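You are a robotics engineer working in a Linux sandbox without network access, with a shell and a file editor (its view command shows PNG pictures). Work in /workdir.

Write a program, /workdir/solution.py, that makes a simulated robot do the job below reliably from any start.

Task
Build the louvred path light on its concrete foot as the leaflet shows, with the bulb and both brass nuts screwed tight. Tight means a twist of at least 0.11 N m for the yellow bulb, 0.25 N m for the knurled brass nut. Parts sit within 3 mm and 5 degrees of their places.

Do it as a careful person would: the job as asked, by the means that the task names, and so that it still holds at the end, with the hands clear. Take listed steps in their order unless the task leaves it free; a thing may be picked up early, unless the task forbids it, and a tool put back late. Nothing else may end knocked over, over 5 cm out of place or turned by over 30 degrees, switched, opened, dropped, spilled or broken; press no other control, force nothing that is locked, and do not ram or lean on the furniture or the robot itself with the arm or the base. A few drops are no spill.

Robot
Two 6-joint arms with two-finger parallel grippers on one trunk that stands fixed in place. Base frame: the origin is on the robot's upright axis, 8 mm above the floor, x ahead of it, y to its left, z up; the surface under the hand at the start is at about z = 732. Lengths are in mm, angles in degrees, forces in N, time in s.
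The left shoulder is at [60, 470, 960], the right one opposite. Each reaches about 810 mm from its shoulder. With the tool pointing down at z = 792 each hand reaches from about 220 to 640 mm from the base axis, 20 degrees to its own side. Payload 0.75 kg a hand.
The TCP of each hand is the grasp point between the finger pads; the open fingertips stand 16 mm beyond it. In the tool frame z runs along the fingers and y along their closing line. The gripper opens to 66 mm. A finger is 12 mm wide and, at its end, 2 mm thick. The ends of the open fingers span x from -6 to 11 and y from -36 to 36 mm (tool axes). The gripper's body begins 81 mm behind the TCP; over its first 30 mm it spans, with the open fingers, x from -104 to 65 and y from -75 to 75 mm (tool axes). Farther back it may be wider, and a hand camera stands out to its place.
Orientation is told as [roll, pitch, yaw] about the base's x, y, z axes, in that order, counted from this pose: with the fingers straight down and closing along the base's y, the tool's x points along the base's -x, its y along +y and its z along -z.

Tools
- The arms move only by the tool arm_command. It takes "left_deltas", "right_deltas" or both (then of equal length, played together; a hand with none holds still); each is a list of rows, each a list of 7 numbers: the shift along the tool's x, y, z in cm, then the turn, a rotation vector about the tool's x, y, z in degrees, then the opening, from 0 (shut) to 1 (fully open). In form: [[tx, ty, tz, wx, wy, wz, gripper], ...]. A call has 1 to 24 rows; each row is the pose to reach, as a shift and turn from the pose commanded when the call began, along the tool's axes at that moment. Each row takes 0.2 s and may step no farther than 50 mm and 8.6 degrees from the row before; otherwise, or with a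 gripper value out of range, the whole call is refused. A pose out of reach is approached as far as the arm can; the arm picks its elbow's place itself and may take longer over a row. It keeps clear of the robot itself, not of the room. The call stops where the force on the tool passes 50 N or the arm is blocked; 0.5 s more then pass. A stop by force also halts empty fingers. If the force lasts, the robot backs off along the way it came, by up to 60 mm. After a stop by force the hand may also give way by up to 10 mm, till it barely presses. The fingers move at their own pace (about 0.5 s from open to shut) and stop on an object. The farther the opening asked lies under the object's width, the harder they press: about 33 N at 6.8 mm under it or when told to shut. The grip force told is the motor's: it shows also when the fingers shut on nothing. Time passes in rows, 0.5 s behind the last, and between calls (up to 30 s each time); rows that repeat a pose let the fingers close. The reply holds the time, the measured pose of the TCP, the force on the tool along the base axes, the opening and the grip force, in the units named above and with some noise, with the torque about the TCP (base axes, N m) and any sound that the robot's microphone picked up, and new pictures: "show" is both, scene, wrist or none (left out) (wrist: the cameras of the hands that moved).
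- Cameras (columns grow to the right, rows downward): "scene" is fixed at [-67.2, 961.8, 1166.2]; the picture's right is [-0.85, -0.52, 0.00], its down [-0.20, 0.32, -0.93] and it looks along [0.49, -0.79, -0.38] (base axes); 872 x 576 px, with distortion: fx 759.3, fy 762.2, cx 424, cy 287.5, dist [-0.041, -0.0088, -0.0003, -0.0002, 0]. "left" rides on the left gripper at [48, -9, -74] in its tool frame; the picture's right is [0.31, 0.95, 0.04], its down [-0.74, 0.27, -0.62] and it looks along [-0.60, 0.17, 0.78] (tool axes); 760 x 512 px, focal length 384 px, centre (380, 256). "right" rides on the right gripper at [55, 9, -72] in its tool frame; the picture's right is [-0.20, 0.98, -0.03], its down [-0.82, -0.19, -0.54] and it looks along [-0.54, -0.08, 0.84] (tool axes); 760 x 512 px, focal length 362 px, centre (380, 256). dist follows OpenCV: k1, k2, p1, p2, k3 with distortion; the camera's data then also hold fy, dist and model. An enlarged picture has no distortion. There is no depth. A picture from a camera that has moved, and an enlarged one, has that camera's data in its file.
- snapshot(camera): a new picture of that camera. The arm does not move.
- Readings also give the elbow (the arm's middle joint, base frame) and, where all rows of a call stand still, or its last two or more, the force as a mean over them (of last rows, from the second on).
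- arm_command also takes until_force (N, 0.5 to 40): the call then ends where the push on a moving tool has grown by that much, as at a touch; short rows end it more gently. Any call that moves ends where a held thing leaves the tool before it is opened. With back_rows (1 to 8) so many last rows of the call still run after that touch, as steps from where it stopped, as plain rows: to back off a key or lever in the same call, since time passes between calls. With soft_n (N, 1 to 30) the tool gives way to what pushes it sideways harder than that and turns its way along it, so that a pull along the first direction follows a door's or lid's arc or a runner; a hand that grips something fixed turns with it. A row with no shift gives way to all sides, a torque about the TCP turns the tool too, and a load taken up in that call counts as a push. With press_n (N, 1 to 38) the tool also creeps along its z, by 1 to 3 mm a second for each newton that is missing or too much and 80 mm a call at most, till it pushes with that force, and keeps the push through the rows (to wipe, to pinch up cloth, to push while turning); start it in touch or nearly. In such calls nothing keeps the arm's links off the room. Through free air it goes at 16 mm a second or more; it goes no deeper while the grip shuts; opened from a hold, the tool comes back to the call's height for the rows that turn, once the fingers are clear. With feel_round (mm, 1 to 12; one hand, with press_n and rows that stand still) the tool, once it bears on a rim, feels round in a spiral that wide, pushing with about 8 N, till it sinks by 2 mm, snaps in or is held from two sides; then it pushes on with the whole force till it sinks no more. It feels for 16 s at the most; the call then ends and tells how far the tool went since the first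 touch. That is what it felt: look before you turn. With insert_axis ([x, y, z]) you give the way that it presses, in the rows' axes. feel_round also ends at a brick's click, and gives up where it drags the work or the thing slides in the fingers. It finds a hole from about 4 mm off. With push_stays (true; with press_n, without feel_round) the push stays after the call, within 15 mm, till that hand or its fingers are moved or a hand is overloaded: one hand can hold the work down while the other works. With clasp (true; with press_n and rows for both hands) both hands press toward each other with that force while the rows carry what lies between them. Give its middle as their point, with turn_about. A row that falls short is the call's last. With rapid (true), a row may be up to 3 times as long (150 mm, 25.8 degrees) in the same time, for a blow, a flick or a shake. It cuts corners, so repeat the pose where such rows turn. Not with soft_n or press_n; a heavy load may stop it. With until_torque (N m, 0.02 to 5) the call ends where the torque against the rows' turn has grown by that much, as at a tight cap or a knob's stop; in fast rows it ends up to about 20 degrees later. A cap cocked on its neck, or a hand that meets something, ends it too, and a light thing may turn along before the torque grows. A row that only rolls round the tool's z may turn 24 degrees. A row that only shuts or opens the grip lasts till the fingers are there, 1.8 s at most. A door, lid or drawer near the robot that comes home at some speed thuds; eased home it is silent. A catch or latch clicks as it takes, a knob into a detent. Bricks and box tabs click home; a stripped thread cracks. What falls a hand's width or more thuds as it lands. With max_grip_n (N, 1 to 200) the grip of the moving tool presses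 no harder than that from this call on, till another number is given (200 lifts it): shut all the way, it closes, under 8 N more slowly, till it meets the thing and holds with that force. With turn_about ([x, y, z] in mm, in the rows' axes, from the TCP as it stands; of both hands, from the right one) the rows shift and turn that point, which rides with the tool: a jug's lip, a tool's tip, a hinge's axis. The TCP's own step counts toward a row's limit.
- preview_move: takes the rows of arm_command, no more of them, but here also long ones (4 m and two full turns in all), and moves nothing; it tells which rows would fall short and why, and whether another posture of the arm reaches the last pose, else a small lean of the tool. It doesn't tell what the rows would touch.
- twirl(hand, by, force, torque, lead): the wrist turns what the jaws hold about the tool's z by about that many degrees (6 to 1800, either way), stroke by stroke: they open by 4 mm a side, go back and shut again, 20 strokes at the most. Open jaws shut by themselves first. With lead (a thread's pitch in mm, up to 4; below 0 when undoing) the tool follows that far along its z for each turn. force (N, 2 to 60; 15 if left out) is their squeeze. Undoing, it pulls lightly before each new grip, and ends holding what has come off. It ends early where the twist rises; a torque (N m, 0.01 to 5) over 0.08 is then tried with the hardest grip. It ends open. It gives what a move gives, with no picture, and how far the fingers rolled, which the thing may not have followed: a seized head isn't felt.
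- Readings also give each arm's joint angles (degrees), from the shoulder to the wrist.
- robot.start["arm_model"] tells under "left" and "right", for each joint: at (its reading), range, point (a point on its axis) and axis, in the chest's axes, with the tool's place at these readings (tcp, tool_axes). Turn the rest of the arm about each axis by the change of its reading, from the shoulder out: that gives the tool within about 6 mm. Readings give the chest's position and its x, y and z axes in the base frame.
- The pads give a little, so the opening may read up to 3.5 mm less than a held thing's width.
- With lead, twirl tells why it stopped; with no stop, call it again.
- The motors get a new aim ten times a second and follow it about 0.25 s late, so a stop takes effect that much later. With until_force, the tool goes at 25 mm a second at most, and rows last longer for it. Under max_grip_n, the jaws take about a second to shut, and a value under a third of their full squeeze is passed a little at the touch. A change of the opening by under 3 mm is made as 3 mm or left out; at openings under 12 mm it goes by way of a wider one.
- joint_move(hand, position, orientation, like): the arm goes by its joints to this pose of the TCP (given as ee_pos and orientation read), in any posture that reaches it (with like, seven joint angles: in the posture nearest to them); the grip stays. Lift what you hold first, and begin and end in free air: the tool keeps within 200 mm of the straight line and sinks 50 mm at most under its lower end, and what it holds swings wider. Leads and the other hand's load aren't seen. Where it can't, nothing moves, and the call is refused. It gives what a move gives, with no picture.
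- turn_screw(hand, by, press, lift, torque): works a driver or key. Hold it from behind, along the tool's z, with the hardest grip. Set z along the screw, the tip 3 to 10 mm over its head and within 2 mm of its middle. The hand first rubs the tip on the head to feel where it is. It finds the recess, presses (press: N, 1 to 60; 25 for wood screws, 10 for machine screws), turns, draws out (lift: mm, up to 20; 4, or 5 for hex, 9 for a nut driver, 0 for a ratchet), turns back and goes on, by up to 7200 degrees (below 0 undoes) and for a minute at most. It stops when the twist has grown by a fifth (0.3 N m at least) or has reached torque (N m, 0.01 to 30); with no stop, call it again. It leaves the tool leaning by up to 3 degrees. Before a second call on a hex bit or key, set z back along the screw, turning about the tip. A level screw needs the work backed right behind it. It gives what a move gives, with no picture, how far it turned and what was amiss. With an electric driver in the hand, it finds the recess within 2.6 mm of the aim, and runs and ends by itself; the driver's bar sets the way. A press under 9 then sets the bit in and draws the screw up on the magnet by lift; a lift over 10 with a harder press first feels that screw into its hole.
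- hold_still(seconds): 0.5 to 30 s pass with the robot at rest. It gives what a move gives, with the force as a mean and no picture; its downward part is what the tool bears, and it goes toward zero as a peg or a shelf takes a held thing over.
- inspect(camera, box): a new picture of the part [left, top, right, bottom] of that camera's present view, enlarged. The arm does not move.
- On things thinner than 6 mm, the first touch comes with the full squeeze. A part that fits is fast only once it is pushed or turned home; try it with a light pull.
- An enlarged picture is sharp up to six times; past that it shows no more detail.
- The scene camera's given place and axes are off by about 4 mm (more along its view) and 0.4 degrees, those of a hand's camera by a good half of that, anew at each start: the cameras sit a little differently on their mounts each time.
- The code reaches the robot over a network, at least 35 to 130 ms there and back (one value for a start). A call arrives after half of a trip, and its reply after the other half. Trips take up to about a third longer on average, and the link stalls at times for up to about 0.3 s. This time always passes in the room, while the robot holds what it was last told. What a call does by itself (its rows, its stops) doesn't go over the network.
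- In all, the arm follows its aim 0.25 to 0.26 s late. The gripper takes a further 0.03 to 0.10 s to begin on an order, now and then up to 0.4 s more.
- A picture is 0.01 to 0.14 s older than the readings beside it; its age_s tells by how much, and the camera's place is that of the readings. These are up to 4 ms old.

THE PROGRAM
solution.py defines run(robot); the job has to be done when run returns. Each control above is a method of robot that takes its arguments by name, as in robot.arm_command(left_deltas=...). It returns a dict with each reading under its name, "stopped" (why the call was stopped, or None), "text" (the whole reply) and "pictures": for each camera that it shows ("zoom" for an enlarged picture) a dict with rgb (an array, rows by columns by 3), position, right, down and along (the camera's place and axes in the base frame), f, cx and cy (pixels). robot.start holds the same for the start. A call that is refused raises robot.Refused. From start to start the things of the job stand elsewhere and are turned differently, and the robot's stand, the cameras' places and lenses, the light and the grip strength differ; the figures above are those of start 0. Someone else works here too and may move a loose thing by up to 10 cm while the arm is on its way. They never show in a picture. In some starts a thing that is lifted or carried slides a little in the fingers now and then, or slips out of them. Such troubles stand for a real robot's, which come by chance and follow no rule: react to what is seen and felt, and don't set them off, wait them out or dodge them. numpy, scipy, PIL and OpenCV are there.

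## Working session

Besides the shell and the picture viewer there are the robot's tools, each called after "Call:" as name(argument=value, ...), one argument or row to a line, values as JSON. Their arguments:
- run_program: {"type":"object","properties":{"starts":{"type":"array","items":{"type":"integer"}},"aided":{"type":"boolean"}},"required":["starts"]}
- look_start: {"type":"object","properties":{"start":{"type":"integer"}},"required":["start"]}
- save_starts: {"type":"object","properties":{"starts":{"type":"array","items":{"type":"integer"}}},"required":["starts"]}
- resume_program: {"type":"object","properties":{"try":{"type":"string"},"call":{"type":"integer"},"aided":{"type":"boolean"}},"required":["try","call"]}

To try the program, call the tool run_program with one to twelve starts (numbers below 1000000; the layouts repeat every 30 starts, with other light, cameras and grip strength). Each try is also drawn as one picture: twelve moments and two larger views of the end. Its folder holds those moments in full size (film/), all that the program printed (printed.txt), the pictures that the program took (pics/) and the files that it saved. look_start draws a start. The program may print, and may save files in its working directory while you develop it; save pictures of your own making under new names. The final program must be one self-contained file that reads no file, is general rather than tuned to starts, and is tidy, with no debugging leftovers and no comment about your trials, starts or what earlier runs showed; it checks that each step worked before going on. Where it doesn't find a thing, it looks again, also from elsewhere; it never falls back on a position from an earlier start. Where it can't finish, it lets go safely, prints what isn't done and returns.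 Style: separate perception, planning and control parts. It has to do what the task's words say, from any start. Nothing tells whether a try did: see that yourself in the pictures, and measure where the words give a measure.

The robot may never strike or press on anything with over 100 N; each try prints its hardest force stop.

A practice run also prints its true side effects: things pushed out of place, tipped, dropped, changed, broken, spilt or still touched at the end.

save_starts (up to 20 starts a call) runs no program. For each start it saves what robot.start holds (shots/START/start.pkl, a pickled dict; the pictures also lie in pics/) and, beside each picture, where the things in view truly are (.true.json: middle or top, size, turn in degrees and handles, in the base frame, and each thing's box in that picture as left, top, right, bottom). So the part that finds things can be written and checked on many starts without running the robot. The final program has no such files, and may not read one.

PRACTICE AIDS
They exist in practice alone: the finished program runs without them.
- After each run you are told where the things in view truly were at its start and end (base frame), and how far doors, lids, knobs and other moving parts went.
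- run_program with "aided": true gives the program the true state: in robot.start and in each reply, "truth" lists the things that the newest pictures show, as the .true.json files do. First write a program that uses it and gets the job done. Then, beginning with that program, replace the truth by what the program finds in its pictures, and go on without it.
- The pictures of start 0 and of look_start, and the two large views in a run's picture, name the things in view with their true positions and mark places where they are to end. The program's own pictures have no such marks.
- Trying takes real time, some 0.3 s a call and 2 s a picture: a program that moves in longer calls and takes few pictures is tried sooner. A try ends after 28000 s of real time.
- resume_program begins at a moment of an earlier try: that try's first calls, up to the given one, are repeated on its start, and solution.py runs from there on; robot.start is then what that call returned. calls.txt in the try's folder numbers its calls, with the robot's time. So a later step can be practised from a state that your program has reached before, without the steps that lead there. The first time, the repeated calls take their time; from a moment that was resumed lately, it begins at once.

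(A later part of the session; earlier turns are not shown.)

```bash
cd /workdir && cat src/i_job.py src/g_control.py
```

```text
# =====================================================================================
# The job
# =====================================================================================

PATIENCE = 9  # setbacks that one step of the leaflet may take

# Postures from which the hands' cameras see the whole bench from many sides, with every joint varied.
SURVEY = {
    "left": [(-22, -20, 121, 27, 68, 103), (0, 7, 105, 31, 52, 59), (16, -9, 126, -24, 19, 31),
             (8, -5, 116, -15, 93, -8), (2, -25, 121, 10, 86, -10), (-1, 23, 86, 46, 88, -27),
             (3, 3, 109, -25, 48, -45), (-5, 31, 54, -14, 116, -101), (-6, -18, 125, -25, 54, -113),
             (27, -23, 127, -28, 65, -90), (-2, 5, 97, 15, 54, -134), (30, 13, 95, 27, 59, -95),
             (52, 28, 66, 9, 106, 49), (64, -5, 114, -24, 51, 125), (43, 37, 46, -16, 88, 116),
             (36, 26, 69, -15, 71, 49)],
    "right": [(44, 29, 58, 0, 68, 130), (52, 8, 102, 24, 50, 26), (43, 7, 107, -10, 21, 14),
              (68, 37, 51, -14, 108, -19), (21, 37, 61, 48, 90, -16), (41, 38, 48, 6, 69, -74),
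              (48, 35, 52, -12, 74, -103), (37, 9, 102, -31, 52, -100), (50, -24, 135, -24, 56, -2),
              (24, -7, 122, 33, 51, -56), (7, -22, 131, 23, 57, -76), (8, -24, 126, 11, 75, -82),
              (11, 11, 94, 22, 54, -141), (1, 38, 48, 14, 115, -119), (9, 27, 68, 4, 105, 139),
              (20, 0, 100, 0, 70, 30)],
}


def survey_postures(count):
    """Pairs of postures for the survey with this number; each one looks from a little elsewhere."""
    return np.array([SURVEY[hand] for hand in HANDS]).swapaxes(0, 1) + np.sin(2 * count) * np.array([3, 0, 0, 0, 0, 18])


def survey(robot, arms, postures):
    """Takes both arms through their postures, from the first one on; returns their views."""
    views = []
    for goals in postures:
        moves = list(zip(arms.values(), goals))
        count = max(len(joint_path(arm.hand, arm.aimed_joints, goal, 55, 18)) for arm, goal in moves)
        rows = {arm.hand + "_deltas": arm.rows(joint_path(arm.hand, arm.aimed_joints, goal, 55, 18, count) + [goal] * 2)
                for arm, goal in moves}
        reply = ask(robot, "arm_command", **rows, rapid=True, show="wrist")
        for arm, goal in moves:
            arm.take(reply)
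            views.append(View(reply["pictures"][arm.hand], arm.model, arm.width))
            DBG.setdefault('log', []).append(dict(h=arm.hand, r={k: v for k, v in reply.items() if k not in ('pictures', 'text')}, pic=reply['pictures'][arm.hand]))  #D
            if fault_of(reply):
                arm.jump(arm.readings)
    dump_survey()  #D
    return views


def first_look(robot, arms, postures):
    """Calibrates the arms, and finds the bench and the parts."""
    for arm, posture in zip(arms.values(), postures[0]):
        arm.jump(posture)
    views = survey(robot, arms, postures)
    height, room = calibrate({hand: arm.model for hand, arm in arms.items()}, views)
    for arm in arms.values():
        arm.aim = arm.readings
    scene = Scene(Bench(views, height, room, 1.025), [])
    for shape in (HOOD, RING, FOOT):
        add_parts(views, scene, fits_on_bench(views, scene, shape, growth=0.03))
    scene = Scene(Bench(views, height, room, float(np.median([part.scale for part in scene.parts] or 1.025))), [])
    take_stock(views, scene)
    for part in scene.parts:
        scene.bench.clutter = scene.bench.clutter[norm(scene.bench.clutter - part.centre) > part.size + 15]
    return scene


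class Job:
    """Follows the leaflet, checks each step, and starts a step afresh from what it sees when that goes wrong."""

    def __init__(self, robot):
        self.robot, self.arms = robot, {hand: Arm(robot, hand) for hand in HANDS}
        self.worker = self.arms[WORKER]
        self.models = {hand: arm.model for hand, arm in self.arms.items()}
        self.scene = self.hands = None
        self.to_do = leaflet_seats()
        self.foot_ready, self.stale, self.wants_rest = False, True, False
        self.surveys = 0
        self.tried = []  # the picks of this step so far

    def build(self):
        while self.to_do:
            seat, setbacks = self.to_do[0], 0
            self.tried = []
            self.foot_ready &= not seat.shape.has_twins  # once held, a louvre or the hood hides the lamp
            while seat in self.to_do:
                if not self.tried and not self.stale and DBG.get('marked') != seat: DBG['marked'] = seat; mark(self)  #D
                try:
                    self.advance(seat)
                except Exception as trouble:
                    say('TROUBLE', trouble if isinstance(trouble, Trouble) else __import__('traceback').format_exc())  #D
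                    self.stale |= isinstance(trouble, Lost) or not isinstance(trouble, Trouble)
                    setbacks += 1
                    if setbacks > PATIENCE or len(self.tried) > 2 * PATIENCE:
                        raise

    def advance(self, seat):
        """Does the next thing that this seat calls for."""
        carrier = next((arm for arm in self.arms.values() if arm.held), None)
        if carrier:
            self.deliver(carrier, seat)
        elif self.stale:
            self.look_round(seat)
        elif not self.foot_ready:
            self.prepare_foot()
        elif placed := [part for part, where in self.scene.mounted.items() if where == seat]:
            self.finish(placed[0], seat)
        else:
            self.take_one([part for part in self.scene.loose() if part.shape is seat.shape], seat)

    def look_round(self, seat):
        postures = survey_postures(self.surveys)
        self.surveys += 1
        if self.scene is None:
            self.scene = first_look(self.robot, self.arms, postures)
            self.hands = Handling(self.arms, self.scene)
        else:
            for arm in self.arms.values():
                self.hands.park(arm)
            for arm, posture in zip(self.arms.values(), postures[0]):
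                self.hands.move(arm, posture, FULL_OPENING)
            take_stock(survey(self.robot, self.arms, postures), self.scene, seat)
        self.stale = self.foot_ready = False

    def prepare_foot(self):
        """Slides a foot that stands tilted or far off to where the hand can turn things on it."""
        scene = self.scene
        if scene.missing(FOOT):
            raise Lost("the foot is not to be seen")
        scene.station, in_the_way = (scene.foot.pose, []) if scene.mounted else plan_station(scene, self.models)
        say('station', (scene.station - scene.foot.pose)[:3, 3], [part.shape.name for part in in_the_way])  #D
        if in_the_way:
            self.take_one(in_the_way, None)
        elif norm((scene.station - scene.foot.pose)[:3, 3]) > 1:
            self.hands.slide_foot()
        else:
            self.hands.locate_lamp(self.worker)
            self.foot_ready = True

    def take_one(self, parts, seat):
        """Picks up one of these parts, or what is in their way."""
        if not parts:
            raise Lost(f"no {seat.shape.name} is to be seen")
        if len(self.tried) > 2 * PATIENCE:
            raise Trouble(f"no grasp of the {parts[0].shape.name} leads on")
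        leg = plan_pick(self.scene, self.models, parts, seat, self.tried)
        if leg is None:
            raise Lost(f"the {parts[0].shape.name} cannot be grasped")
        part, pick, direct = leg
        say('take', part.shape.name, part.centre, pick.cost, pick.hand, direct)  #D
        self.tried.append(pick)
        self.wants_rest = not direct
        self.hands.pick(part, pick)

    def deliver(self, arm, seat):
        """Brings the held part to its seat or, if it is to be grasped anew, to a resting place."""
        part, due = arm.held, arm.held.shape is seat.shape and self.foot_ready
        self.hands.check_grip(arm)
        itinerary = Itinerary(self.scene, self.models, part, seat if due else None)
        grasps = [(arm.grip, inverse(arm.load.pose))]
        mount = None if self.wants_rest else itinerary.straight(None, itinerary.at_seat(grasps))[2]
        if mount:
            self.wants_rest = not self.hands.mount(arm, seat, mount)
            if self.wants_rest:
                self.foot_ready = False
                raise Trouble(f"the {part.shape.name} did not go onto its seat")
        elif (rest := itinerary.by_rest(arm.hand, None, grasps)[2]) and part.overturned:
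            self.stale = True
            self.hands.topple(arm, rest)
        else:
            self.hands.put(arm, rest or self.tried[-1])

    def finish(self, part, seat):
        """Tightens a part that screws, and checks that it sits where it should."""
        if seat.shape in THREADS:
            mark(self, 'screw')  #D
            self.hands.check_seat(self.worker, part, seat, self.scene.height_of(part))
            self.foot_ready = False
            Screwing(self.hands, self.worker, part).run()
            self.foot_ready = True
        for _ in range(2):
            if not self.foot_ready:
                self.prepare_foot()
            if self.hands.check_seat(self.worker, part, seat, seat.height):
                self.to_do.remove(seat)
                return
            self.foot_ready = False
        if seat.shape not in THREADS:
            del self.scene.mounted[part]  # so it is taken off and put on anew
        raise Trouble(f"the {part.shape.name} does not sit right")

    def withdraw(self):
        """Sets down what is still held and takes the hands clear."""
        self.wants_rest = True
        for arm in sorted(self.arms.values(), key=lambda arm: not arm.held) if self.scene else ():
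            try:
                if arm.held:
                    self.deliver(arm, self.to_do[0])
                self.hands.park(arm)
            except Exception as trouble:
                print(f"The {arm.hand} hand stays where it is: {trouble}.")


def run(robot):
    robot = Counted(robot); Job = resumed if RESUME else globals()['Job']  #D
    job = Job(robot)
    try:
        job.build()
        print("The path light is built; the bulb and both nuts are tight.")
    except Exception as trouble:
        print(f"Stopped because {trouble}. Not done: {', '.join(seat.shape.name for seat in job.to_do)}.")
    job.withdraw()
# =====================================================================================
# Control
# =====================================================================================


class Trouble(Exception):
    """A step did not go as planned."""


def ask(robot, control, **arguments):
    try:
        return getattr(robot, control)(**arguments)
    except robot.Refused as refusal:
        raise Trouble(f"a call was refused ({refusal})") from None


def fault_of(reply):
    return reply["stopped"] or ("out of reach" in reply["text"] and "the arm fell short")


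FRICTION = np.array([0.15, 0.40, 0.45, 0.08, 0.15, 0.15])  # how far each joint trails its command
FRICTION_PER_LOAD = np.array([0.0, 0.10, 0.0, 0.3, 0.3, 0.0])  # and how much farther per N m
SAG_PER_LOAD = np.array([0.0, 0.175, 0.09, 0.75, 0.4, 0.0])
STIFFNESS = np.array([4.6, 4.6, 4.0, 1.36, 1.0, 0.2])  # N m per degree
REVERSAL = np.array([0.05, 0.12, 0.12, 0.12, 0.12, 0.12])  # the change of aim over which the lead builds up
MOST_BIAS = np.array([13.0] * 3 + [2.0] * 3)


class Arm:
    """Drives one arm along true joint paths, making up for its friction and sag."""

    def __init__(self, robot, hand):
        self.robot, self.hand = robot, hand
        self.take(robot.start)
        self.lens = robot.start["pictures"][hand]
        self.settle(forward(hand, self.readings), self.readings, sure=False)
        self.model = ArmModel(hand, inverse(self.command) @ told_camera(self.lens))
        self.opening, self.press = FULL_OPENING, np.zeros(3)
        self.held = self.load = self.grip = None  # the part in the fingers, the same in the tool frame, its grip

    def take(self, reply):
        self.reply = reply
        [say('  !!', l[:150]) for l in reply['text'].split('\n') if DBG['calls'] and not l.startswith(('left', 'right', 'chest', 'clock', 'pic', 'truth'))]  #D
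        self.readings = read_joints(reply, self.hand)
        self.width = float(reply[self.hand + "_width"])

    def settle(self, command, aim, sure):
        """Starts afresh from a commanded pose; after a stop that is known only roughly."""
        self.command, self.aim, self.sure = command, aim, sure
        self.lead, self.bias = np.zeros(6), np.zeros(6)

    @property
    def joints(self):
        return self.model.true_joints(self.readings)

    @property
    def tool(self):
        return self.model.tool(self.joints)

    @property
    def twisting(self):
        """The torque (N m) with which the wrist turns clockwise, its own friction included."""
        return -float(np.dot(self.reply[self.hand + "_wrist_torque"], self.command[:3, 2]))

    def jump(self, readings):
        """Goes to these joint readings by the robot's own move, after which the command is known."""
        pose = forward(self.hand, readings - SAG_PER_LOAD * gravity_torques(self.hand, readings))
        angles = Rotation.from_matrix((pose @ FINGERS_DOWN)[:3, :3]).as_euler("xyz", degrees=True)
        self.take(ask(self.robot, "joint_move", hand=self.hand, position=pose[:3, 3].tolist(),
                      orientation=angles.tolist()))
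        self.settle(pose, readings, sure=True)

    def rows(self, path):
        """Rows of arm_command for a list of true joint angles."""
        rows, start = [], inverse(self.command)
        for joints in path:
            aim = self.model.readings_for(joints)
            load, push = gravity_torques(self.hand, aim), push_torques(self.hand, joints, self.press)
            self.aim, self.lead = aim, np.clip(self.lead + (aim - self.aim) / REVERSAL + push, -1, 1)
            self.command = forward(self.hand, aim + (FRICTION + FRICTION_PER_LOAD * np.abs(load)) * self.lead
                                   - SAG_PER_LOAD * load + push / STIFFNESS)
            step = start @ self.command
            rows.append([*(step[:3, 3] / 10).tolist(), *rotation_vector(step).tolist(), self.opening / FULL_OPENING])
        return rows

    def follow(self, path, **options):
        if not np.isfinite(path).all():
            raise Trouble("a pose is out of reach")
        for first in range(0, len(path), 24):
            command, aim = self.command, self.aim
            try:
                rows = {self.hand + "_deltas": self.rows(path[first:first + 24])}
                self.take(ask(self.robot, "arm_command", **rows, **options))
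            except Trouble:
                self.settle(command, aim, self.sure)
                raise
            if fault := fault_of(self.reply):
                self.settle(forward(self.hand, self.readings), self.readings, sure=False)
                raise Trouble(fault)

    @property
    def aimed_joints(self):
        return self.model.true_joints(self.aim)

    def travel(self, corners):
        """Moves through free air: briskly, or gently with a load."""
        path, pace = [self.aimed_joints], (22, 9) if self.load else (40, 14)
        for corner in corners:
            if np.abs(corner - path[-1]).max() > 0.01:
                path += joint_path(self.hand, path[-1], corner, *pace) + [corner]
        self.bias = np.zeros(6)
        self.follow(path[1:], rapid=True)

    def step(self, goal, gain=0.55, focus=FINGERTIP, **options):
        """One straight move, aimed off by what the last ones missed; returns how far the focus fell short."""
        place = shift(apply(goal, focus))
        aimed = place @ twist(self.bias) @ inverse(place) @ goal
        self.follow(straight_path(self.model, self.model.tool(self.aimed_joints), aimed, 8.0, 4.0), **options)
        miss = apply(goal, focus) - apply(self.tool, focus)
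        self.bias += np.r_[gain * miss, 0.4 * np.max(gain) * rotation_vector(goal @ inverse(self.tool))]
        self.bias = np.clip(self.bias, -MOST_BIAS, MOST_BIAS)
        return miss

    def roll(self, angle):
        """Turns the wrist clockwise."""
        angles = np.linspace(0, angle, int(np.ceil(angle / 8)) + 1)[1:, None]
        self.follow(list(self.aimed_joints + angles * JOINT_SIGN[self.hand] * np.eye(6)[5]))

    def push(self, force):
        """From the next move on, stays where it is and pushes with that force."""
        self.press, self.lead = force, np.zeros(6)

    def set_opening(self, opening, **options):
        self.opening = float(np.clip(opening, 0, FULL_OPENING))
        self.follow([self.aimed_joints], **options)

    def foresee(self, joints, opening):
        """A blank view as the camera would have it in that posture."""
        camera = forward(self.hand, self.model.readings_for(joints)) @ self.model.bracket
        place = dict(zip(("right", "down", "along", "position"), camera[:3].T))
        return View({**self.lens, **place}, self.model, opening)

    def picture(self, target, radius):
        """The camera's view, enlarged about a ball of that radius."""
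        local = apply(inverse(self.model.camera(self.readings)), target)
        full = np.array([self.lens["cx"], self.lens["cy"]], float)
        share = np.clip(self.lens["f"] * radius * norm(local) / local[2] ** 2 / full[1], 0.2, 1)
        middle = np.clip(full + self.lens["f"] * local[:2] / local[2], share * full, (2 - share) * full)
        box = np.rint([*(middle - share * full), *(middle + share * full)]).astype(int)
        reply = ask(self.robot, "inspect", camera=self.hand, box=box.tolist())
        return View(reply["pictures"]["zoom"], self.model, self.width)
```

```bash
cd /workdir && cat src/d_finding.py
```

```text
# =====================================================================================
# Perception: finding the parts and the bench
# =====================================================================================

CONVINCING = {FOOT: 0.42, HOOD: 0.42, RING: 0.45, BULB: 0.4, JAR: 0.36, TUBE: 0.38, NUT: 0.38, ROD_END: 0.3}


def log_colours(view):
    """Red, green and blue on a log scale, with the grey of the fingers as white balance."""
    logs = np.log(view.levels[0].astype(np.float32) + 8)
    grey = np.median(np.vstack([logs[~view.clear][::50], np.zeros(3, np.float32)]), 0)
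    return cv2.split(logs - (grey - grey.mean()))


def darkness(red, green, blue):
    return -(red + green + blue) / 3


def paleness(red, green, blue):
    return -2 * np.minimum(np.hypot(red - green, green - blue), 0.3)


def whiteness(red, green, blue):
    return paleness(red, green, blue) + 0.5 * (blue - np.median(blue[::8, ::8]))


def yellowness(red, green, blue):
    return np.maximum(np.minimum(red, green) - blue, 0.35) / 2


def woodiness(red, green, blue):
    return np.clip((red - green) / 0.15, -1, 1) * (green - blue > 0.08)


def edginess(red, green, blue):
    lines = blur(np.abs(blur(green, 0.7) - blur(green, 2.0)), 0.8)
    return lines / (lines + 0.04)


def cue_volume(views, cue, chart, heights, known=()):
    """The views' mean cue over the chart at each height, leaving out what the known parts cover."""
    total = np.zeros((len(heights), *chart.shape, 2), np.float32)
    for view in views:
        seen = view.clear.astype(np.uint8)
        for part in known:
            if (apply(inverse(view.pose), part.centre)[2]) > part.size:
                cv2.fillConvexPoly(seen, cv2.convexHull(view.project(part.skin).astype(np.int32)), 0)
        seen = cv2.erode(seen, None, iterations=2)
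        image = np.dstack([cue(*log_colours(view)) * seen, seen]).astype(np.float32)
        for layer, height in zip(total, heights):
            layer += chart.warp(view, image, height)
    usual = np.divide(*total.mean((0, 1, 2), np.float64))
    return (total[..., 0] + 0.5 * float(usual)) / (total[..., 1] + 0.5)


def peaks(layer, spacing, count):
    """Cells of the highest local maxima."""
    cells = np.argwhere((layer == ndimage.maximum_filter(layer, spacing)) & (layer > 0))
    return cells[np.argsort(-layer[tuple(cells.T)])[:count]]


def find_board(views, height, scale):
    """The pose of the board's top, with its long side along y."""
    chart = Chart(1)
    wood = cue_volume(views, woodiness, chart, [height])[0]

    def best_at(angle):
        frame = shift(np.r_[chart.CORNER + chart.EXTENT / 2, height]) @ turn("z", angle) @ shift([-400, -600, 0])
        onto = (shift(np.r_[-chart.CORNER, 0]) @ frame)[np.ix_([1, 0], [1, 0, 3])]
        squared = cv2.warpAffine(wood, onto, (1200, 800), flags=cv2.WARP_INVERSE_MAP)
        cover = cv2.blur(squared, tuple(int(n * scale / 2) * 2 + 1 for n in BOARD_SIZE[1::-1]))
        return cover.max(), angle, frame @ shift([*np.unravel_index(cover.argmax(), cover.shape), 0])

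    rough = max(map(best_at, np.arange(-60, 61, 3)))[1]
    return max(map(best_at, rough + np.arange(-3, 3, 0.2)))[2]


def find_leaflet(points, table):
    """The slanted leaflet among the room's points: a pose at its lower edge (z is its normal), and its width."""
    points = points[(points[:, 2] > table + 15) & (points[:, 0] > 520) & (points[:, 0] < 1100) & (points[:, 1] < 560)]
    a, b, c = points[np.random.default_rng(0).integers(len(points), size=(3, 600))]
    normals = unit(np.cross(b - a, c - a))
    close = (np.abs(((points - a[:, None]) * normals[:, None]).sum(2)) < 3) & (norm(normals[:, :2]) > 0.5)[:, None]
    sheet = points[close[close.sum(1).argmax()]]
    normal = np.linalg.svd(sheet - sheet.mean(0))[2][2]
    normal *= np.sign(normal[2])
    pose = pose_along(normal, sheet.mean(0), UP)
    low, high = np.percentile(apply(inverse(pose), sheet)[:, 1], [1, 99])
    width = max(high - low + 30, 830 - (high - low))
    return pose @ shift([(table - pose[2, 3]) / pose[2, 0], (low + high) / 2, 0]), width


class Bench:
    """What stays put: the table, the board with its pegs, the leaflet and the things around."""

    def __init__(self, views, height, room, scale):
        self.scale, self.top, self.table = scale, height, height - scale * BOARD_SIZE[2]
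        self.board = find_board(views, height, scale)
        self.half = scale * BOARD_SIZE[:2] / 2
        self.fixtures = [Part(shape, self.board @ shift([scale * x, scale * y, 0]), scale)
                         for shape, x, y in BOARD_FIXTURES]
        self.leaflet, width = find_leaflet(room, self.table)
        sheet = apply(self.leaflet, lattice(np.arange(0, 320, 8), np.arange(-width / 2, width / 2, 8), [0]))
        rim = np.vstack([lattice(np.linspace(-1, 1, 100), [-1, 1], [0]),
                         lattice([-1, 1], np.linspace(-1, 1, 220), [0])])
        self.clutter = room[(room[:, 2] > height + 25) & (self.inset(room) < -60) & (room[:, 0] > 300)]
        self.points = np.vstack([sheet, apply(self.board, rim * np.r_[self.half, 0])]
                                + [fixture.skin for fixture in self.fixtures])

    def inset(self, points):
        """How far the points lie inside the board's edge."""
        return (self.half - np.abs((points[..., :2] - self.board[:2, 3]) @ self.board[:2, :2])).min(-1)

    def ground(self, points):
        return np.where(self.inset(points) > -1, self.top, self.table)


@dataclass
class Scene:
    """What is known of the work: the bench, all parts, and the seat of each that is mounted."""
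    bench: Bench
    parts: list
    mounted: dict = field(default_factory=dict)
    station: np.ndarray = None  # where the foot is to stand

    @property
    def foot(self):
        return next(part for part in self.parts if part.shape is FOOT)

    def loose(self):
        return [part for part in self.parts if part not in self.mounted and part.shape is not FOOT]

    def missing(self, shape):
        return max(KIT[shape] - sum(part.shape is shape for part in self.parts), 0)

    def height_of(self, part, side=0):
        """How high a part is on the lamp: in its middle, or at the hole for one rod."""
        return self.foot.local(part.point(0, side))[2]

    def besides(self, part):
        return [other for other in self.parts if other is not part]

    def screens(self, part, unless=()):
        """The parts that may hide this one."""
        return [other for other in self.besides(part)
                if other.shape is not JAR and other not in unless and norm(other.centre - part.centre) < 220]

    def lamp(self):
        """The foot with its plates and what is above them as riders, and the parts that may hide them."""
        foot, plates, crown = self.foot, [], []
        for part in sorted(self.mounted, key=lambda part: self.mounted[part].height):
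            if part.shape.has_twins:
                plates, crown = plates + [part], []
            elif part.shape in (TUBE, NUT):
                crown.append(part)
        riders = tuple(part.at(inverse(foot.pose) @ part.pose) for part in plates + crown)
        return replace(foot, riders=riders), self.screens(foot, plates + crown)

    def move_lamp(self, motion):
        for part in (self.foot, *self.mounted):
            part.pose = motion @ part.pose

    def points(self, without=None):
        return np.vstack([self.bench.points, self.bench.clutter] + [part.skin for part in self.besides(without)])


GOOD_AGREEMENT = 0.5
FAIR_AGREEMENT = 0.4
LAMP_AGREEMENT = 0.2
ON_BOARD = (6, 6, 0.7, 0.5, 0.5, 8)
ODD_TILTS = {FOOT: (), RING: (20, 160, 172, 180), HOOD: (20, 142, 150, 158)}  # how they may lie after a fall
KIT = {HOOD: 1, RING: 2, FOOT: 1, BULB: 1, JAR: 1, NUT: 2, TUBE: 6}
CUES = {HOOD: darkness, RING: darkness, FOOT: paleness, BULB: yellowness, JAR: edginess, NUT: yellowness,
        TUBE: whiteness}


def stances(shape, scale, tilts, step):
    """Poses of a part that rests at these tilts, turned all round, from the ground below its middle."""
    middle = GLOBE_HEIGHT if shape is BULB else shape.height / 2
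    poses = []
    for tilt in tilts:
        tipped = turn("y", tilt) @ shift(-UP * scale * middle)
        tipped = raised(tipped, -apply(tipped, scale * shape.skin)[:, 2].min())
        poses.extend(turn("z", np.arange(0, 360, step) if tilt % 180 else [0]) @ tipped)
    return poses


def template(shape):
    """Points at which a part shows its cue, and points around it at which it does not."""
    if shape is JAR:
        rims = shape.corners[shape.corners[:, 12] > 0, :3][::2]
        return rims, rims * [1.2, 1.2, 1]
    reach = 4 + shape.radius / 4
    points = np.random.default_rng(0).uniform([-shape.radius - reach] * 2 + [-reach],
                                              [shape.radius + reach] * 2 + [shape.height + reach], (9000, 3))
    distance = shape.distance(points)
    return points[(distance < 0) & (distance > -5)][:100], points[(distance > 3) & (distance < reach + 2)][:200]


def likely_places(views, bench, shape, known, count):
    """Places on the bench above which the part's colour or rims show best, standing or lying."""
    chart, scale, (on, off) = Chart(2), bench.scale, template(shape)
    pitch = 2 if shape is JAR else 4
    heights = np.arange(bench.table, bench.top + scale * min(shape.height, JAR.height) + 8, pitch)
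    volume = np.pad(cue_volume(views, CUES[shape], chart, heights, known), ((0, 0), (50, 50), (50, 50)), "edge")
    floor = chart.points(bench.ground(chart.points(0)))
    within = (bench.inset(floor) > -190) & ((floor - bench.leaflet[:3, 3]) @ bench.leaflet[:3, 2] > 0)

    def mean_cue(points, ground):
        points = points[(points[:, 2] > -1) & (points[:, 2] + ground < heights[-1])]
        cells = np.rint((points + UP * (ground - bench.table)) / [2, 2, pitch]).astype(int) + [50, 50, 0]
        return sum(volume[k, i:i + chart.shape[0], j:j + chart.shape[1]] for i, j, k in cells) / len(cells)

    def score(pose):
        layers = [mean_cue(apply(pose, scale * on), ground) - mean_cue(apply(pose, scale * off), ground)
                  for ground in (bench.top, bench.table)]
        return np.where(floor[..., 2] == bench.top, *layers) * within

    places = []
    for tilt in (0,) if shape.has_twins else (0, 90):
        scores = np.max([score(pose) for pose in stances(shape, scale, [tilt], 8 if shape is JAR else 45)], 0)
        found = floor[tuple(peaks(scores, int(shape.radius) + 5, count).T)]
        places += [place for place in found if all(norm(place - other) > 7 for other in places)]
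    return places


def nearest_views(views, part, count=8):
    seeing = [view for view in views if view.shows(view.project(part.skin[::10])).mean() > 0.6]
    return sorted(seeing, key=lambda view: norm(view.eye - part.centre))[:count]


def redness(bulb, views):
    """How much redder than yellow a bulb is: there are amber ones about."""
    logs = [np.subtract(*log_colours(view)[:2])[tuple(np.rint(pixel[::-1]).astype(int))] for view in views
            if view.shows(pixel := view.project(bulb.point(GLOBE_HEIGHT)))]
    return max(np.median(logs or 0) - 0.22, 0)


def judged(part, views, others, spread):
    """How well the views bear out a part once it is fitted to them, and the fitted part."""
    part = fit_outline(find_neck(part, views, others) if part.shape is BULB else part, views,
                       (3, 3, 2, 1.4, 1, 1)[2 * (part.shape.radius < 15):], others, spread)
    in_sight = np.mean([visible_share(part, view, others) for view in views] or 0)
    doubt = 2 * redness(part, views[:5]) if part.shape is BULB else 0
    return agreement(part, views, others) * min(in_sight / 0.7, 1) - doubt, part


def fit_near(place, shape, views, scene, growth):
    """The part that fits best near a place, however it rests there, as judged."""
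    bench = scene.bench
    upright = Part(shape, make_pose(bench.board[:3, :3], place), bench.scale)
    views, others = nearest_views(views, upright), scene.screens(upright)
    grounds = np.unique(bench.ground(place + (upright.size + 8) * circle(8))) - place[2]
    if shape.has_twins:
        tilts = (0, 5.5, 9.5) + (ODD_TILTS[shape] if scene.mounted else ())
        poses, search = stances(shape, bench.scale, tilts, 45), (36, 3)
    else:
        tilts = (0, 90, 72) if shape is BULB else (0, 90, 180) if len(grounds) == 1 else (0, 90, 180, 30, 60)
        poses, search = stances(shape, bench.scale, tilts, 8 if shape is JAR else 16), (9, 1.5)
    part = best_shift([upright.at(raised(upright.pose, ground) @ pose) for ground in grounds for pose in poses],
                      views[:5], *search, others)
    return judged(part, views, others, (5, 5, 2, 8, 8, 10, growth))


def fits_on_bench(views, scene, shape, growth=1e-5):
    return [fit_near(place, shape, views, scene, growth)
            for place in likely_places(views, scene.bench, shape, scene.parts, 2 * KIT[shape] + 6)]


def fits_at_lamp(views, scene, shape):
    """Judged fits of a part that has fallen on the lamp or against it, in any pose."""
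    foot, views = scene.foot, nearest_views(views, scene.foot, 10)
    model = Part(shape, shift(-UP * foot.scale * shape.height / 2), foot.scale)
    step, reach = 2.2 + shape.radius / 22, 60 + shape.radius
    across = np.arange(-reach, reach, step)
    spots = apply(foot.pose, lattice(across, across, np.arange(5, ROD_TOP + 25, step)))
    gaps = np.min([part.distance(spots) for part in (foot, *scene.mounted)], 0)
    spots = spots[(gaps < min(model.size, 45)) & (gaps > (shape.radius / 2 if shape.radius < 20 else -np.inf))]
    axes = sphere(int(40 + 3 * model.size))
    found = []
    for axis in axes[np.abs(axes[:, 2]) > 0.4 if shape.has_twins else (axes[:, 2] > -0.1) | (shape in (BULB, JAR))]:
        trial = model.at(pose_along(axis, foot.centre) @ model.pose)
        scores = scan(trial, views[:6], shift(spots - foot.centre), step)
        found += [(scores[i], trial.at(shift(spots[i] - foot.centre) @ trial.pose)) for i in np.argsort(-scores)[:4]]
    trials = []
    for _, trial in sorted(found, key=lambda option: -option[0]):
        if len(trials) < 16 and is_apart(trial, scene.parts, 2 * step) and all(
                norm(trial.centre - other.centre) > 2 * step for other in trials):
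            trials.append(trial)
    return [judged(fit_outline(trial, views, (1.5 * step, step, step), scene.screens(trial)), views,
                   scene.screens(trial), (5, 5, 5, 10, 10, 10, 1e-5)) for trial in trials]


def is_apart(part, others, overlap=3.0):
    """Whether a part neither reaches into one of the others nor shares much of its surface."""
    gaps = [other.distance(part.skin) for other in others]
    return (all(gap.min() > -overlap and (gap < 1).mean() < 0.4 for gap in gaps)
            and all(norm(other.centre - part.centre) > 9 for other in others))


def add_parts(views, scene, fits, least=FAIR_AGREEMENT):
    """Adds the best of some fits to the scene, as far as parts of their shape are missing."""
    DBG['found'] = fits  #D
    say('found', *[f'{p.shape.name}{p.centre.round()}{p.axis[2]:.1f}:{a:.2f}' for a, p in sorted(fits, key=lambda f: -f[0])[:scene.missing(fits[0][1].shape) + 1]]) if fits else 0  #D
    for backing, part in sorted(fits, key=lambda option: -option[0]):
        if backing > least and scene.missing(part.shape) and is_apart(part, scene.parts):
            scene.parts.append(find_spin(part, nearest_views(views, part), scene.screens(part))
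                               if part.shape.has_twins else part)


def find_lamp(views, scene, reach):
    """Moves the foot and all on it to where the views show them, within the reach; False if they do not."""
    start, spread = scene.foot.pose, (*ON_BOARD, 1e-5)
    for part, seat in scene.mounted.items():
        part.pose = seat.pose(scene.foot, scene.height_of(part))

    def move_to(seen):
        scene.move_lamp(seen.pose @ inverse(scene.foot.pose))
        return scene.lamp()

    lamp, others = scene.lamp()
    lamp, others = move_to(best_shift([lamp], views, reach, 2.5, others if reach < 40 else ()))
    lamp, others = move_to(fit_outline(lamp, views, (3, 2, 1), others, spread))
    if support(lamp, views, others, telltales_only=True) < 0.45:
        lamp, others = move_to(find_spin(lamp, views, others))
    move_to(fit_outline(lamp, views, (2, 1, 0.6, 0.6), others, spread))
    lamp, others = scene.lamp()
    say('  foot', (lamp.pose - start)[:3, 3], rotation_vector(lamp.pose @ inverse(start)), support(lamp, views, others), agreement(lamp, views, others), support(lamp, views, others, telltales_only=True), *[snap(v, [lamp, *others]) for v in views[:2]])  #D
    if agreement(lamp, views, others) > LAMP_AGREEMENT:
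        return True
    scene.move_lamp(start @ inverse(lamp.pose))
    return False


def seen_again(part, views, scene):
    """How well the views bear out a part at its place, and the fitted part."""
    near, others = nearest_views(views, part), scene.screens(part)
    seen = fit_outline(part, near, (2, 1.4, 1), others, (2, 2, 1, 3, 3, 5, 1e-5))
    return agreement(seen, near, others), seen


def look_along_guide(views, scene, seat):
    """Counts a part as mounted that has dropped onto the guide of this seat."""
    trials = [Part(seat.shape, seat.pose(scene.foot, height), scene.bench.scale)
              for height in np.arange(seat.height, seat.entry + 1, 3)]
    backing, fallen = max((seen_again(trial, views, scene) for trial in trials), key=lambda option: option[0])
    say('   on guide', backing)  #D
    if backing > FAIR_AGREEMENT:
        scene.parts = [part for part in scene.parts
                       if part.shape is not seat.shape or norm(part.centre - fallen.centre) > 9] + [fallen]
        scene.mounted[fallen] = seat


def take_stock(views, scene, seat=None):
    """Drops the parts that are no longer where they were, and looks for all that are missing, also at this seat."""
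    for part in scene.loose() + [part for part in scene.parts if part.shape is FOOT and not scene.mounted]:
        if seen_again(part, views, scene)[0] < FAIR_AGREEMENT:
            say('   gone', part.shape.name, part.centre, seen_again(part, views, scene)[0])  #D
            scene.parts.remove(part)
    lamp_found = scene.mounted and find_lamp(nearest_views(views, scene.foot, 4), scene, 110)
    if lamp_found and seat not in scene.mounted.values():
        look_along_guide(views, scene, seat)
    fits = {}
    for shape in filter(scene.missing, KIT):
        fits[shape] = fits_on_bench(views, scene, shape)
        add_parts(views, scene, fits[shape], GOOD_AGREEMENT)
    for shape in filter(scene.missing, KIT):
        add_parts(views, scene, fits[shape] + ([] if scene.missing(FOOT) else fits_at_lamp(views, scene, shape)))
```

```bash
cd /workdir && cat dev/t7.py; echo ------; cat dev/clear.py; echo ------; cat dev/dbg.py; echo -----; cat dev/ed.py; echo ----; cat dev/t6.py; echo ---; cat dev/use; cat dev/build.sh
```

```text
from data import *
job=load_state('062_start27',18); sc=job.scene; m=job.models['left']; d='/workdir/runs/062_start27/pics/'
def view(n,w):
    j=json.load(open(d+f'{n}_zoom.json')); j['rgb']=cv2.imread(d+f'{n}_zoom.png')[...,::-1]; return View(j,m,w)
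f=sc.foot; f.pose[:2,3]=[398,116]; sol.snap=lambda *a:''; sol.say=lambda *a:print(*a)
S=leaflet_seats()[:9]; tube=min(sc.loose(),key=lambda p:norm(p.centre[:2]-[333,146]))
sc.parts=[f,tube]
for s in S[:7]: p=Part(s.shape,s.pose(f),f.scale); sc.parts.append(p); sc.mounted[p]=s
find_lamp([view(613,66),view(616,66)],sc,35)
for s in S[7:]: p=Part(s.shape,s.pose(f),f.scale); sc.parts.append(p); sc.mounted[p]=s
print('foot',f.centre,'tube',tube.centre,norm((f.centre-tube.centre)[:2]))
V=[view(712,25),view(722,15)]
for v in V:
    print('tcp',v.tool[:3,3],'z',v.tool[:3,2],'x',v.tool[:3,0],[(p.shape.name,round(gripper_distance(apply(inverse(v.tool),p.skin),v.opening),1)) for p in sc.parts if p.shape in (RING,FOOT)])
seen,b=track(tube,V[:1],[],RESTING); print('tube seen',seen.centre,b,norm((f.centre-seen.centre)[:2]))
T=V[1].tool; load=seen.at(inverse(V[0].tool@shift(45*UP))@seen.pose)
for dz in range(-30,80,10):
    t=raised(T,dz); print(dz,round(Space(m,sc.bench,sc.points(tube),15).gap(t),1),round(Space(m,sc.bench,sc.points(tube),15,load).gap(t),1),end=' | ')
save('m.png',grid([(255*(v.rgb/255.)**.7).astype(np.uint8) for v in V+[view(724,15)]],3,.6))
------
"""runs the kinematic job and reports moves that come too near: clear.py RUN|SEED ..."""
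import kin, inspect
from kin import *
WORST={}
_f=Arm.follow
def follow(s,path,**k):
    names=[f.function for f in inspect.stack(0)[1:7]]; ctx='/'.join(n for n in names if n in ('move','pick','put','mount','let_go','close_in','slide_foot','sight_rod','topple','approach'))
    sc=JOB.scene
    if np.isfinite(path).all() and len(path) and not ('slide_foot' in ctx and 'move' not in ctx):
        load=s.load if ('move' in ctx or ctx=='pick') else None
        sp=Space(s.model,sc.bench,sc.points(s.held),max(s.width,s.opening) if not s.held else s.width,load)
        a=s.aimed_joints
        for b in path:
            if np.abs(a-b).max()>.01:
                for j in joint_path(s.hand,a,b,8,8):
                    g=sp.arm_gap(j); key=ctx.replace('close_in/close_in','close_in').replace('let_go/let_go','let_go')+':'+(s.held.shape.name if s.held else '')
                    if g<WORST.get(key,2.5 if 'move' in ctx else 0.3): WORST[key]=round(float(g),1)
            a=b
    _f(s,path,**k)
Arm.follow=follow
def srun(s):
    s.arm.next=None; s.approach(); s.hands.let_go(s.arm,s.opening,raised(s.arm.tool,LIFT)); f=s.scene.foot
    near=sorted((f.distance(p.skin).min(),i) for i,p in enumerate(s.scene.loose()))
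    if near and near[0][0]<35: s.scene.move_lamp(shift(unit((s.scene.loose()[near[0][1]].centre-f.centre)*[1,1,0])*(near[0][0]-2.5)))
    s.hands.locate_lamp(s.arm)
Screwing.run=srun
for a in sys.argv[1:]:
    if a.isdigit(): JOB=layout(int(a))
    else: JOB=load_state(a.replace('_','_start'),18); JOB.stale=JOB.foot_ready=False; kin.RNG=np.random.default_rng(int(os.environ.get('R',0)))
    LOG.clear(); WORST.clear(); t=time.time()
    try: JOB.build(); r='ok'
    except Exception as e: r='FAIL %s'%e
    print(a,r,'%ds'%(time.time()-t),'takes',sum(l.startswith('take') for l in LOG),JOB.scene.foot.centre[:2].round(),WORST,[l[8:60] for l in LOG if l.startswith('TROUBLE')][:1],flush=True)
    open(f'/tmp/kin{a}.txt','w').write('\n'.join(LOG))
------
np.set_printoptions(precision=1, suppress=True, linewidth=200)
DBG = dict(calls=0, snaps=0)
def say(*x):
    f = lambda v: '%.2f' % v if isinstance(v, (float, np.floating)) else '(' + ' '.join('%.1f' % a for a in np.ravel(v)) + ')' if isinstance(v, np.ndarray) else str(v)
    print(DBG['calls'], *map(f, x), file=open('log.txt', 'a'))
def state(a):
    h, r = a.hand, a.reply
    return 'w %s %s F%s T%s %s' % (a.width, r[h + '_finger_force'], r[h + '_contact_force'], r[h + '_wrist_torque'], [l[:90] for l in r['text'].split('\n') if not l.startswith(('left','right','chest','clock'))] or '')
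def snap(v, parts, size=320):
    import os; os.makedirs('snaps', exist_ok=True); DBG['snaps'] += 1
    p = parts[0]; c = v.project(p.centre); l = apply(inverse(v.pose), p.centre); r = min(1.15 * v.focal * (p.size + 6) * norm(l) / l[2] ** 2, 0.55 * v.rgb.shape[1]); k = size / 2 / r
    A = np.array([[k, 0, size / 2 - k * c[0]], [0, k, size / 2 - k * c[1]]]); im = cv2.warpAffine((255 * (v.rgb / 255.) ** 0.7).astype(np.uint8), A, (size, size), flags=cv2.INTER_CUBIC)
    for q in parts:
        for u in (v.project(visible_contour(q, v, [o for o in parts if o is not q and o.shape is not JAR])[0]) * k + A[:, 2]).round().astype(int):
            if 0 <= u[0] < size and 0 <= u[1] < size: im[u[1], u[0] - 1:u[0] + 1] = (255, 0, 0)
    cv2.putText(im, str(DBG['snaps']), (3, 18), 0, .6, (0, 255, 255), 2); cv2.imwrite('snaps/%d.png' % DBG['snaps'], im[..., ::-1])
    return '#%d' % DBG['snaps']
import pickle, glob, sys, types
class Counted:
    def __init__(s, r): s.r = r
    def __getattr__(s, n):
        f = getattr(s.r, n)
        if n in ('start', 'Refused'): return f
        def g(**k):
            r = f(**k); DBG['calls'] += 1; return r
        return g
def dump_survey():
    import os
    pickle.dump(({}, DBG.pop('log')), open('log.pkl' if not os.path.exists('log.pkl') else 'log%d.pkl' % DBG['calls'], 'wb'))
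def mark(job, name=None):
    class P(pickle.Pickler):
        def persistent_id(s, o): return o.name if isinstance(o, Shape) else 'robot' if isinstance(o, Counted) else None
    P(open('state%d.pkl' % DBG['calls'], 'wb')).dump(job); say('MARK', name) if name else say('MARK', job.to_do[0].shape.name, 't', job.worker.reply['clock'])
def load_state(run, call, robot=None):
    SH = {s.name: s for s in (FOOT, JAR, RING, HOOD, TUBE, NUT, BULB, PEG, HOLDER)}
    class U(pickle.Unpickler):
        def persistent_load(s, n): return SH.get(n, robot)
    return U(open(glob.glob(f'/workdir/runs/{run}*/state{call}.pkl')[0], 'rb')).load()
RESUME = None
def resumed(robot):
    DBG['calls'] = RESUME[-1]; job = load_state(*RESUME[:2], robot)
    for a in job.arms.values(): a.press = np.zeros(3)
    if len(RESUME) > 2:
        for a in job.arms.values(): a.take(robot.start); a.settle(forward(a.hand, a.readings), a.readings, False); a.opening = a.width
        job.stale = True
    job.to_do = job.to_do[:DBG.get('steps')]
    return job
def truth(arm, names=('foot', 'nut')):
    if not DBG.get('truth'): return ''
    names = DBG['truth']; r = arm.robot.snapshot(camera='scene')
    return ' '.join('%s%s/%s/%s' % (t['name'].split()[-1], t['centre'], t['yaw'], t.get('tilt')) for t in r.get('truth') or [] if 'size' in t and t['name'].split()[-1] in names and t['centre'][2] > 790).replace('.0', '')
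Job.surveys = 0
Bench.clutter = np.zeros((0, 3))
-----
def sub(f,a,b,n=1):
    import glob
    f=glob.glob(f'/workdir/src/{f}*')[0] if '/' not in f else f
    s=open(f).read(); assert a in s,(f,a); open(f,'w').write(s.replace(a,b,n))
def between(f,a,b,new):
    """replaces from a up to (not including) b"""
    import glob
    f=glob.glob(f'/workdir/src/{f}*')[0] if '/' not in f else f
    s=open(f).read(); i=s.index(a); j=s.index(b,i+1) if b else len(s); open(f,'w').write(s[:i]+new+s[j:])
----
import kin
from kin import *
kin.RNG=np.random.default_rng(0)
for k,j in sorted(zip(seen,JOBS),key=lambda x:x[0])[int(sys.argv[1])::2]:
    j.stale=False; j.foot_ready=False; LOG.clear(); t=time.time()
    try: j.build(); r='ok'
    except Exception as e: r='FAIL %s'%e
    print(k,r,'%ds'%(time.time()-t),'takes',sum(l.startswith('take') for l in LOG),[l for l in LOG if l.startswith(('slide','TROUBLE'))][:3],flush=True)
---
#!/bin/bash
# builds, and points solution.py at the debug build; optional: run and call to resume
cd /workdir; dev/build.sh; python3 -c "import sys; sys.path.insert(0,'dev'); import sol" || exit
{ echo "import sys; sys.path.insert(0,'/workdir/dev')"; echo "import sol"; [ -n "$1" ] && echo "sol.RESUME=('$1',$2)"; echo "def run(robot): sol.run(robot)"; } > solution.py
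#!/bin/bash
# joins the parts into one file; with a second argument the debug lines go
cd /workdir; python3 - "${1:-dev/sol.py}" "$2" <<'PY'
import glob,sys
s='\n\n\n'.join(open(f).read().strip('\n') for f in sorted(glob.glob('src/*.py')))+'\n'
if sys.argv[2]: s=''.join(l for l in s.splitlines(True) if not l.rstrip().endswith('#D'))
else: s+='\n\n'+open('dev/dbg.py').read()
open(sys.argv[1],'w').write(s)
PY
```

```bash
cd /workdir && cat dev/kin.py; grep -n "class Chart" -A32 src/b_calibration.py; ls runs | tail -30; ls runs/065_start29 | head -30
```

```text
from data import *
import copy, traceback
LOG=[]
def _say(*x):
    if x[0] in ('TROUBLE','take','station','slide'): LOG.append(' '.join(str(np.round(v,1)) if isinstance(v,(float,np.ndarray)) else str(v) for v in x))
sol.say=_say; sol.snap=lambda *a,**k:''; sol.mark=lambda *a:None; sol.state=lambda a:''
seen={}
for d in sorted(glob.glob('/workdir/runs/0[56][0-9]*/state18.pkl')):
    run=d.split('/')[-2]
    if '053'<=run<'060': seen[int(run.split('start')[1])%30]=run
JOBS=[load_state(r,18) for r in seen.values()]
def follow(s,path,**k):
    if not np.isfinite(path).all(): raise Trouble('a pose is out of reach')
    if len(path): s.aim=s.readings=s.model.readings_for(path[-1])
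    s.width=s.want if getattr(s,'want',None) and s.opening==(66 if s.spreads else 0) else s.opening
Arm.follow=follow
def jump(s,r): s.aim=s.readings=r; s.sure=True
Arm.jump=jump
Arm.picture=lambda s,t,r:s.foresee(s.joints,s.width)
sol.track=lambda p,*a,**k:(p,1.0)
sol.find_lamp=lambda v,*a:len(v)==2
Handling.sight_foot=lambda s,a,v:s.scene.foot
_g=Handling.grasp; _c=Handling.close_in; _l=Handling.let_go
def grasp(s,p,h):
    a=s.arms[h.hand]; a.next=(p.scale*h.grip.width,h.grip.spreads); return _g(s,p,h)
def close_in(a,g,w):
    r=_c(a,g,w)
    if getattr(a,'next',None): a.want,a.spreads=a.next; a.next=None
    return r
def let_go(a,o,r): a.want=None; _l(a,o,r)
Handling.grasp=grasp; Handling.close_in=staticmethod(close_in); Handling.let_go=staticmethod(let_go)
def srun(s):
    s.arm.next=None; s.approach(); LOG.append('sweep %d'%s.sweep); s.hands.let_go(s.arm,s.opening,raised(s.arm.tool,LIFT))
    c=shift(s.scene.foot.pose[:3,3]); s.scene.move_lamp(shift(np.r_[RNG.normal(0,7,2),0])@c@turn('z',-RNG.uniform(0,20))@inverse(c)); s.hands.locate_lamp(s.arm)
Screwing.run=srun
def look_round(s,seat):
    for a in s.arms.values(): s.hands.park(a)
    P=survey_postures(1)
    for a,p,q in zip(s.arms.values(),P[0],P[-1]): s.hands.move(a,p,66); a.follow([q])
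    s.stale=s.foot_ready=False
Job.look_round=look_round
def layout(seed):
    global RNG
    RNG=rng=np.random.default_rng(seed); job=load_state(rng.choice(list(seen.values())),18); b=job.scene.bench
    c=b.board[:3,3]; n=np.r_[np.clip(c[:2]+rng.uniform(-30,30,2),[395,-45],[535,255]),c[2]]
    M=shift(n)@turn('z',np.clip(heading(b.board[:3,0])+rng.uniform(-6,6),-15,15)-heading(b.board[:3,0]))@shift(-c)
    b.board=M@b.board; b.leaflet=M@b.leaflet; b.points=apply(M,b.points); b.clutter=apply(M,b.clutter)
    for f in b.fixtures: f.pose=M@f.pose
    parts=[]
    def ok(p,others):
        return all(o.distance(p.skin).min()>3 and norm((o.centre-p.centre)[:2])>(60 if o.shape.has_twins else 9) for o in others) and all(f.distance(p.skin).min()>-1 for f in b.fixtures) and norm(b.clutter-p.centre).min()>p.size+15
    def drop(p): p.pose=raised(p.pose,(b.ground(p.skin)-p.skin[:,2]).max()); return p
    for sh in (FOOT,HOOD,RING,RING,JAR,BULB,NUT,NUT)+(TUBE,)*6:
        for t in range(500):
            o=JOBS[rng.integers(len(JOBS))].scene; c=[p for p in o.parts if p.shape is sh]; q=c[rng.integers(len(c))]
            L=inverse(o.bench.board)@q.pose; L[:3,3]*=b.scale/o.bench.scale
            if abs(q.axis[2])>.998 and (sh in (RING,HOOD) or sh is FOOT and rng.random()<.3): L=L@turn('z',rng.uniform(0,360))
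            p=Part(sh,b.board@L,b.scale)
            if ok(p,parts): parts.append(p); break
        else: return layout(seed+100000)
    for k in range(2):
        p=parts[rng.choice([1,2,3,4,5,5,5,6,8,9])]
        for t in range(100):
            q=drop(p.at(shift(circle(36)[rng.integers(36)]*rng.uniform(20,100))@p.pose))
            if ok(q,[o for o in parts if o is not p]) and abs(q.centre[2]-p.centre[2])<2 and (b.inset(q.centre)>5)==(b.inset(p.centre)>0): p.pose=q.pose; break
    job.scene.parts=parts; job.stale=False; job.foot_ready=False
    return job
if __name__=='__main__':
  for seed in (map(int,sys.argv[2:]) if sys.argv[1]=='s' else range(*map(int,sys.argv[1:4]))):
    job=layout(seed); LOG.clear(); t=time.time()
    try: job.build(); r='ok'
    except Exception as e: r='FAIL %s'%e
    print(seed,r,'%ds'%(time.time()-t),'takes',sum(l.startswith('take') for l in LOG),[l[6:] for l in LOG if l.startswith('sweep')],[l[8:200] for l in LOG if l.startswith('TROUBLE')][:4],flush=True)
    open(f'/tmp/kin{seed}.txt','w').write('\n'.join(LOG))
193:class Chart:
194-    """A level grid over the table; its rows run along the base's x."""
195-
196-    CORNER = np.array([170.0, -488.0])
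197-    EXTENT = np.array([624, 1200])
198-
199-    def __init__(self, step):
200-        self.step = step
201-        self.shape = tuple(int(n) for n in self.EXTENT // step)
202-
203-    def points(self, height):
204-        cells = np.moveaxis(np.indices(self.shape), 0, -1)
205-        return np.dstack([self.place(cells), np.broadcast_to(height, self.shape)])
206-
207-    def place(self, cells):
208-        return self.CORNER + self.step * np.asarray(cells)
209-
210-    def warp(self, view, image, height):
211-        """An image of the view as it falls on the chart at that height; zero where it is not seen."""
212-        lens = np.array([[view.focal, 0, view.centre[0]], [0, view.focal, view.centre[1]], [0, 0, 1]])
213-        sheet = np.column_stack([[0, self.step, 0], [self.step, 0, 0], np.r_[self.CORNER, height] - view.eye])
214-        homography = lens @ view.pose[:3, :3].T @ sheet
215-        flat = cv2.warpPerspective(image, homography, self.shape[::-1],
216-                                   flags=cv2.INTER_LINEAR | cv2.WARP_INVERSE_MAP)
217-        rows, cols = np.ogrid[:self.shape[0], :self.shape[1]]
218-        across = (sheet[0, 1] * rows + sheet[0, 2]) ** 2 + (sheet[1, 0] * cols + sheet[1, 2]) ** 2
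219-        depth = homography[2, 0] * cols + homography[2, 1] * rows + homography[2, 2]
220-        flat[(depth < 1) | (across > (1.6 * sheet[2, 2]) ** 2)] = 0
221-        return flat
222-
223-
224-def blur(image, sigma):
225-    return cv2.GaussianBlur(image, (0, 0), sigma)
056_start45
056_start46
056_start47
057_start46
058_start46
059_start36
059_start48
059_start49
059_start60
059_start61
059_start62
059_start63
060_start72
060_start75
060_start79
060_start92
061_start20
061_start21
061_start22
061_start23
061_start24
062_start25
062_start26
062_start27
062_start28
062_start29
063_start25
064_start25
065_start25
065_start29
calls.txt
film
film.png
log.pkl
log.txt
pics
printed.txt
snaps
solution.py
state18.pkl
trace.txt
```

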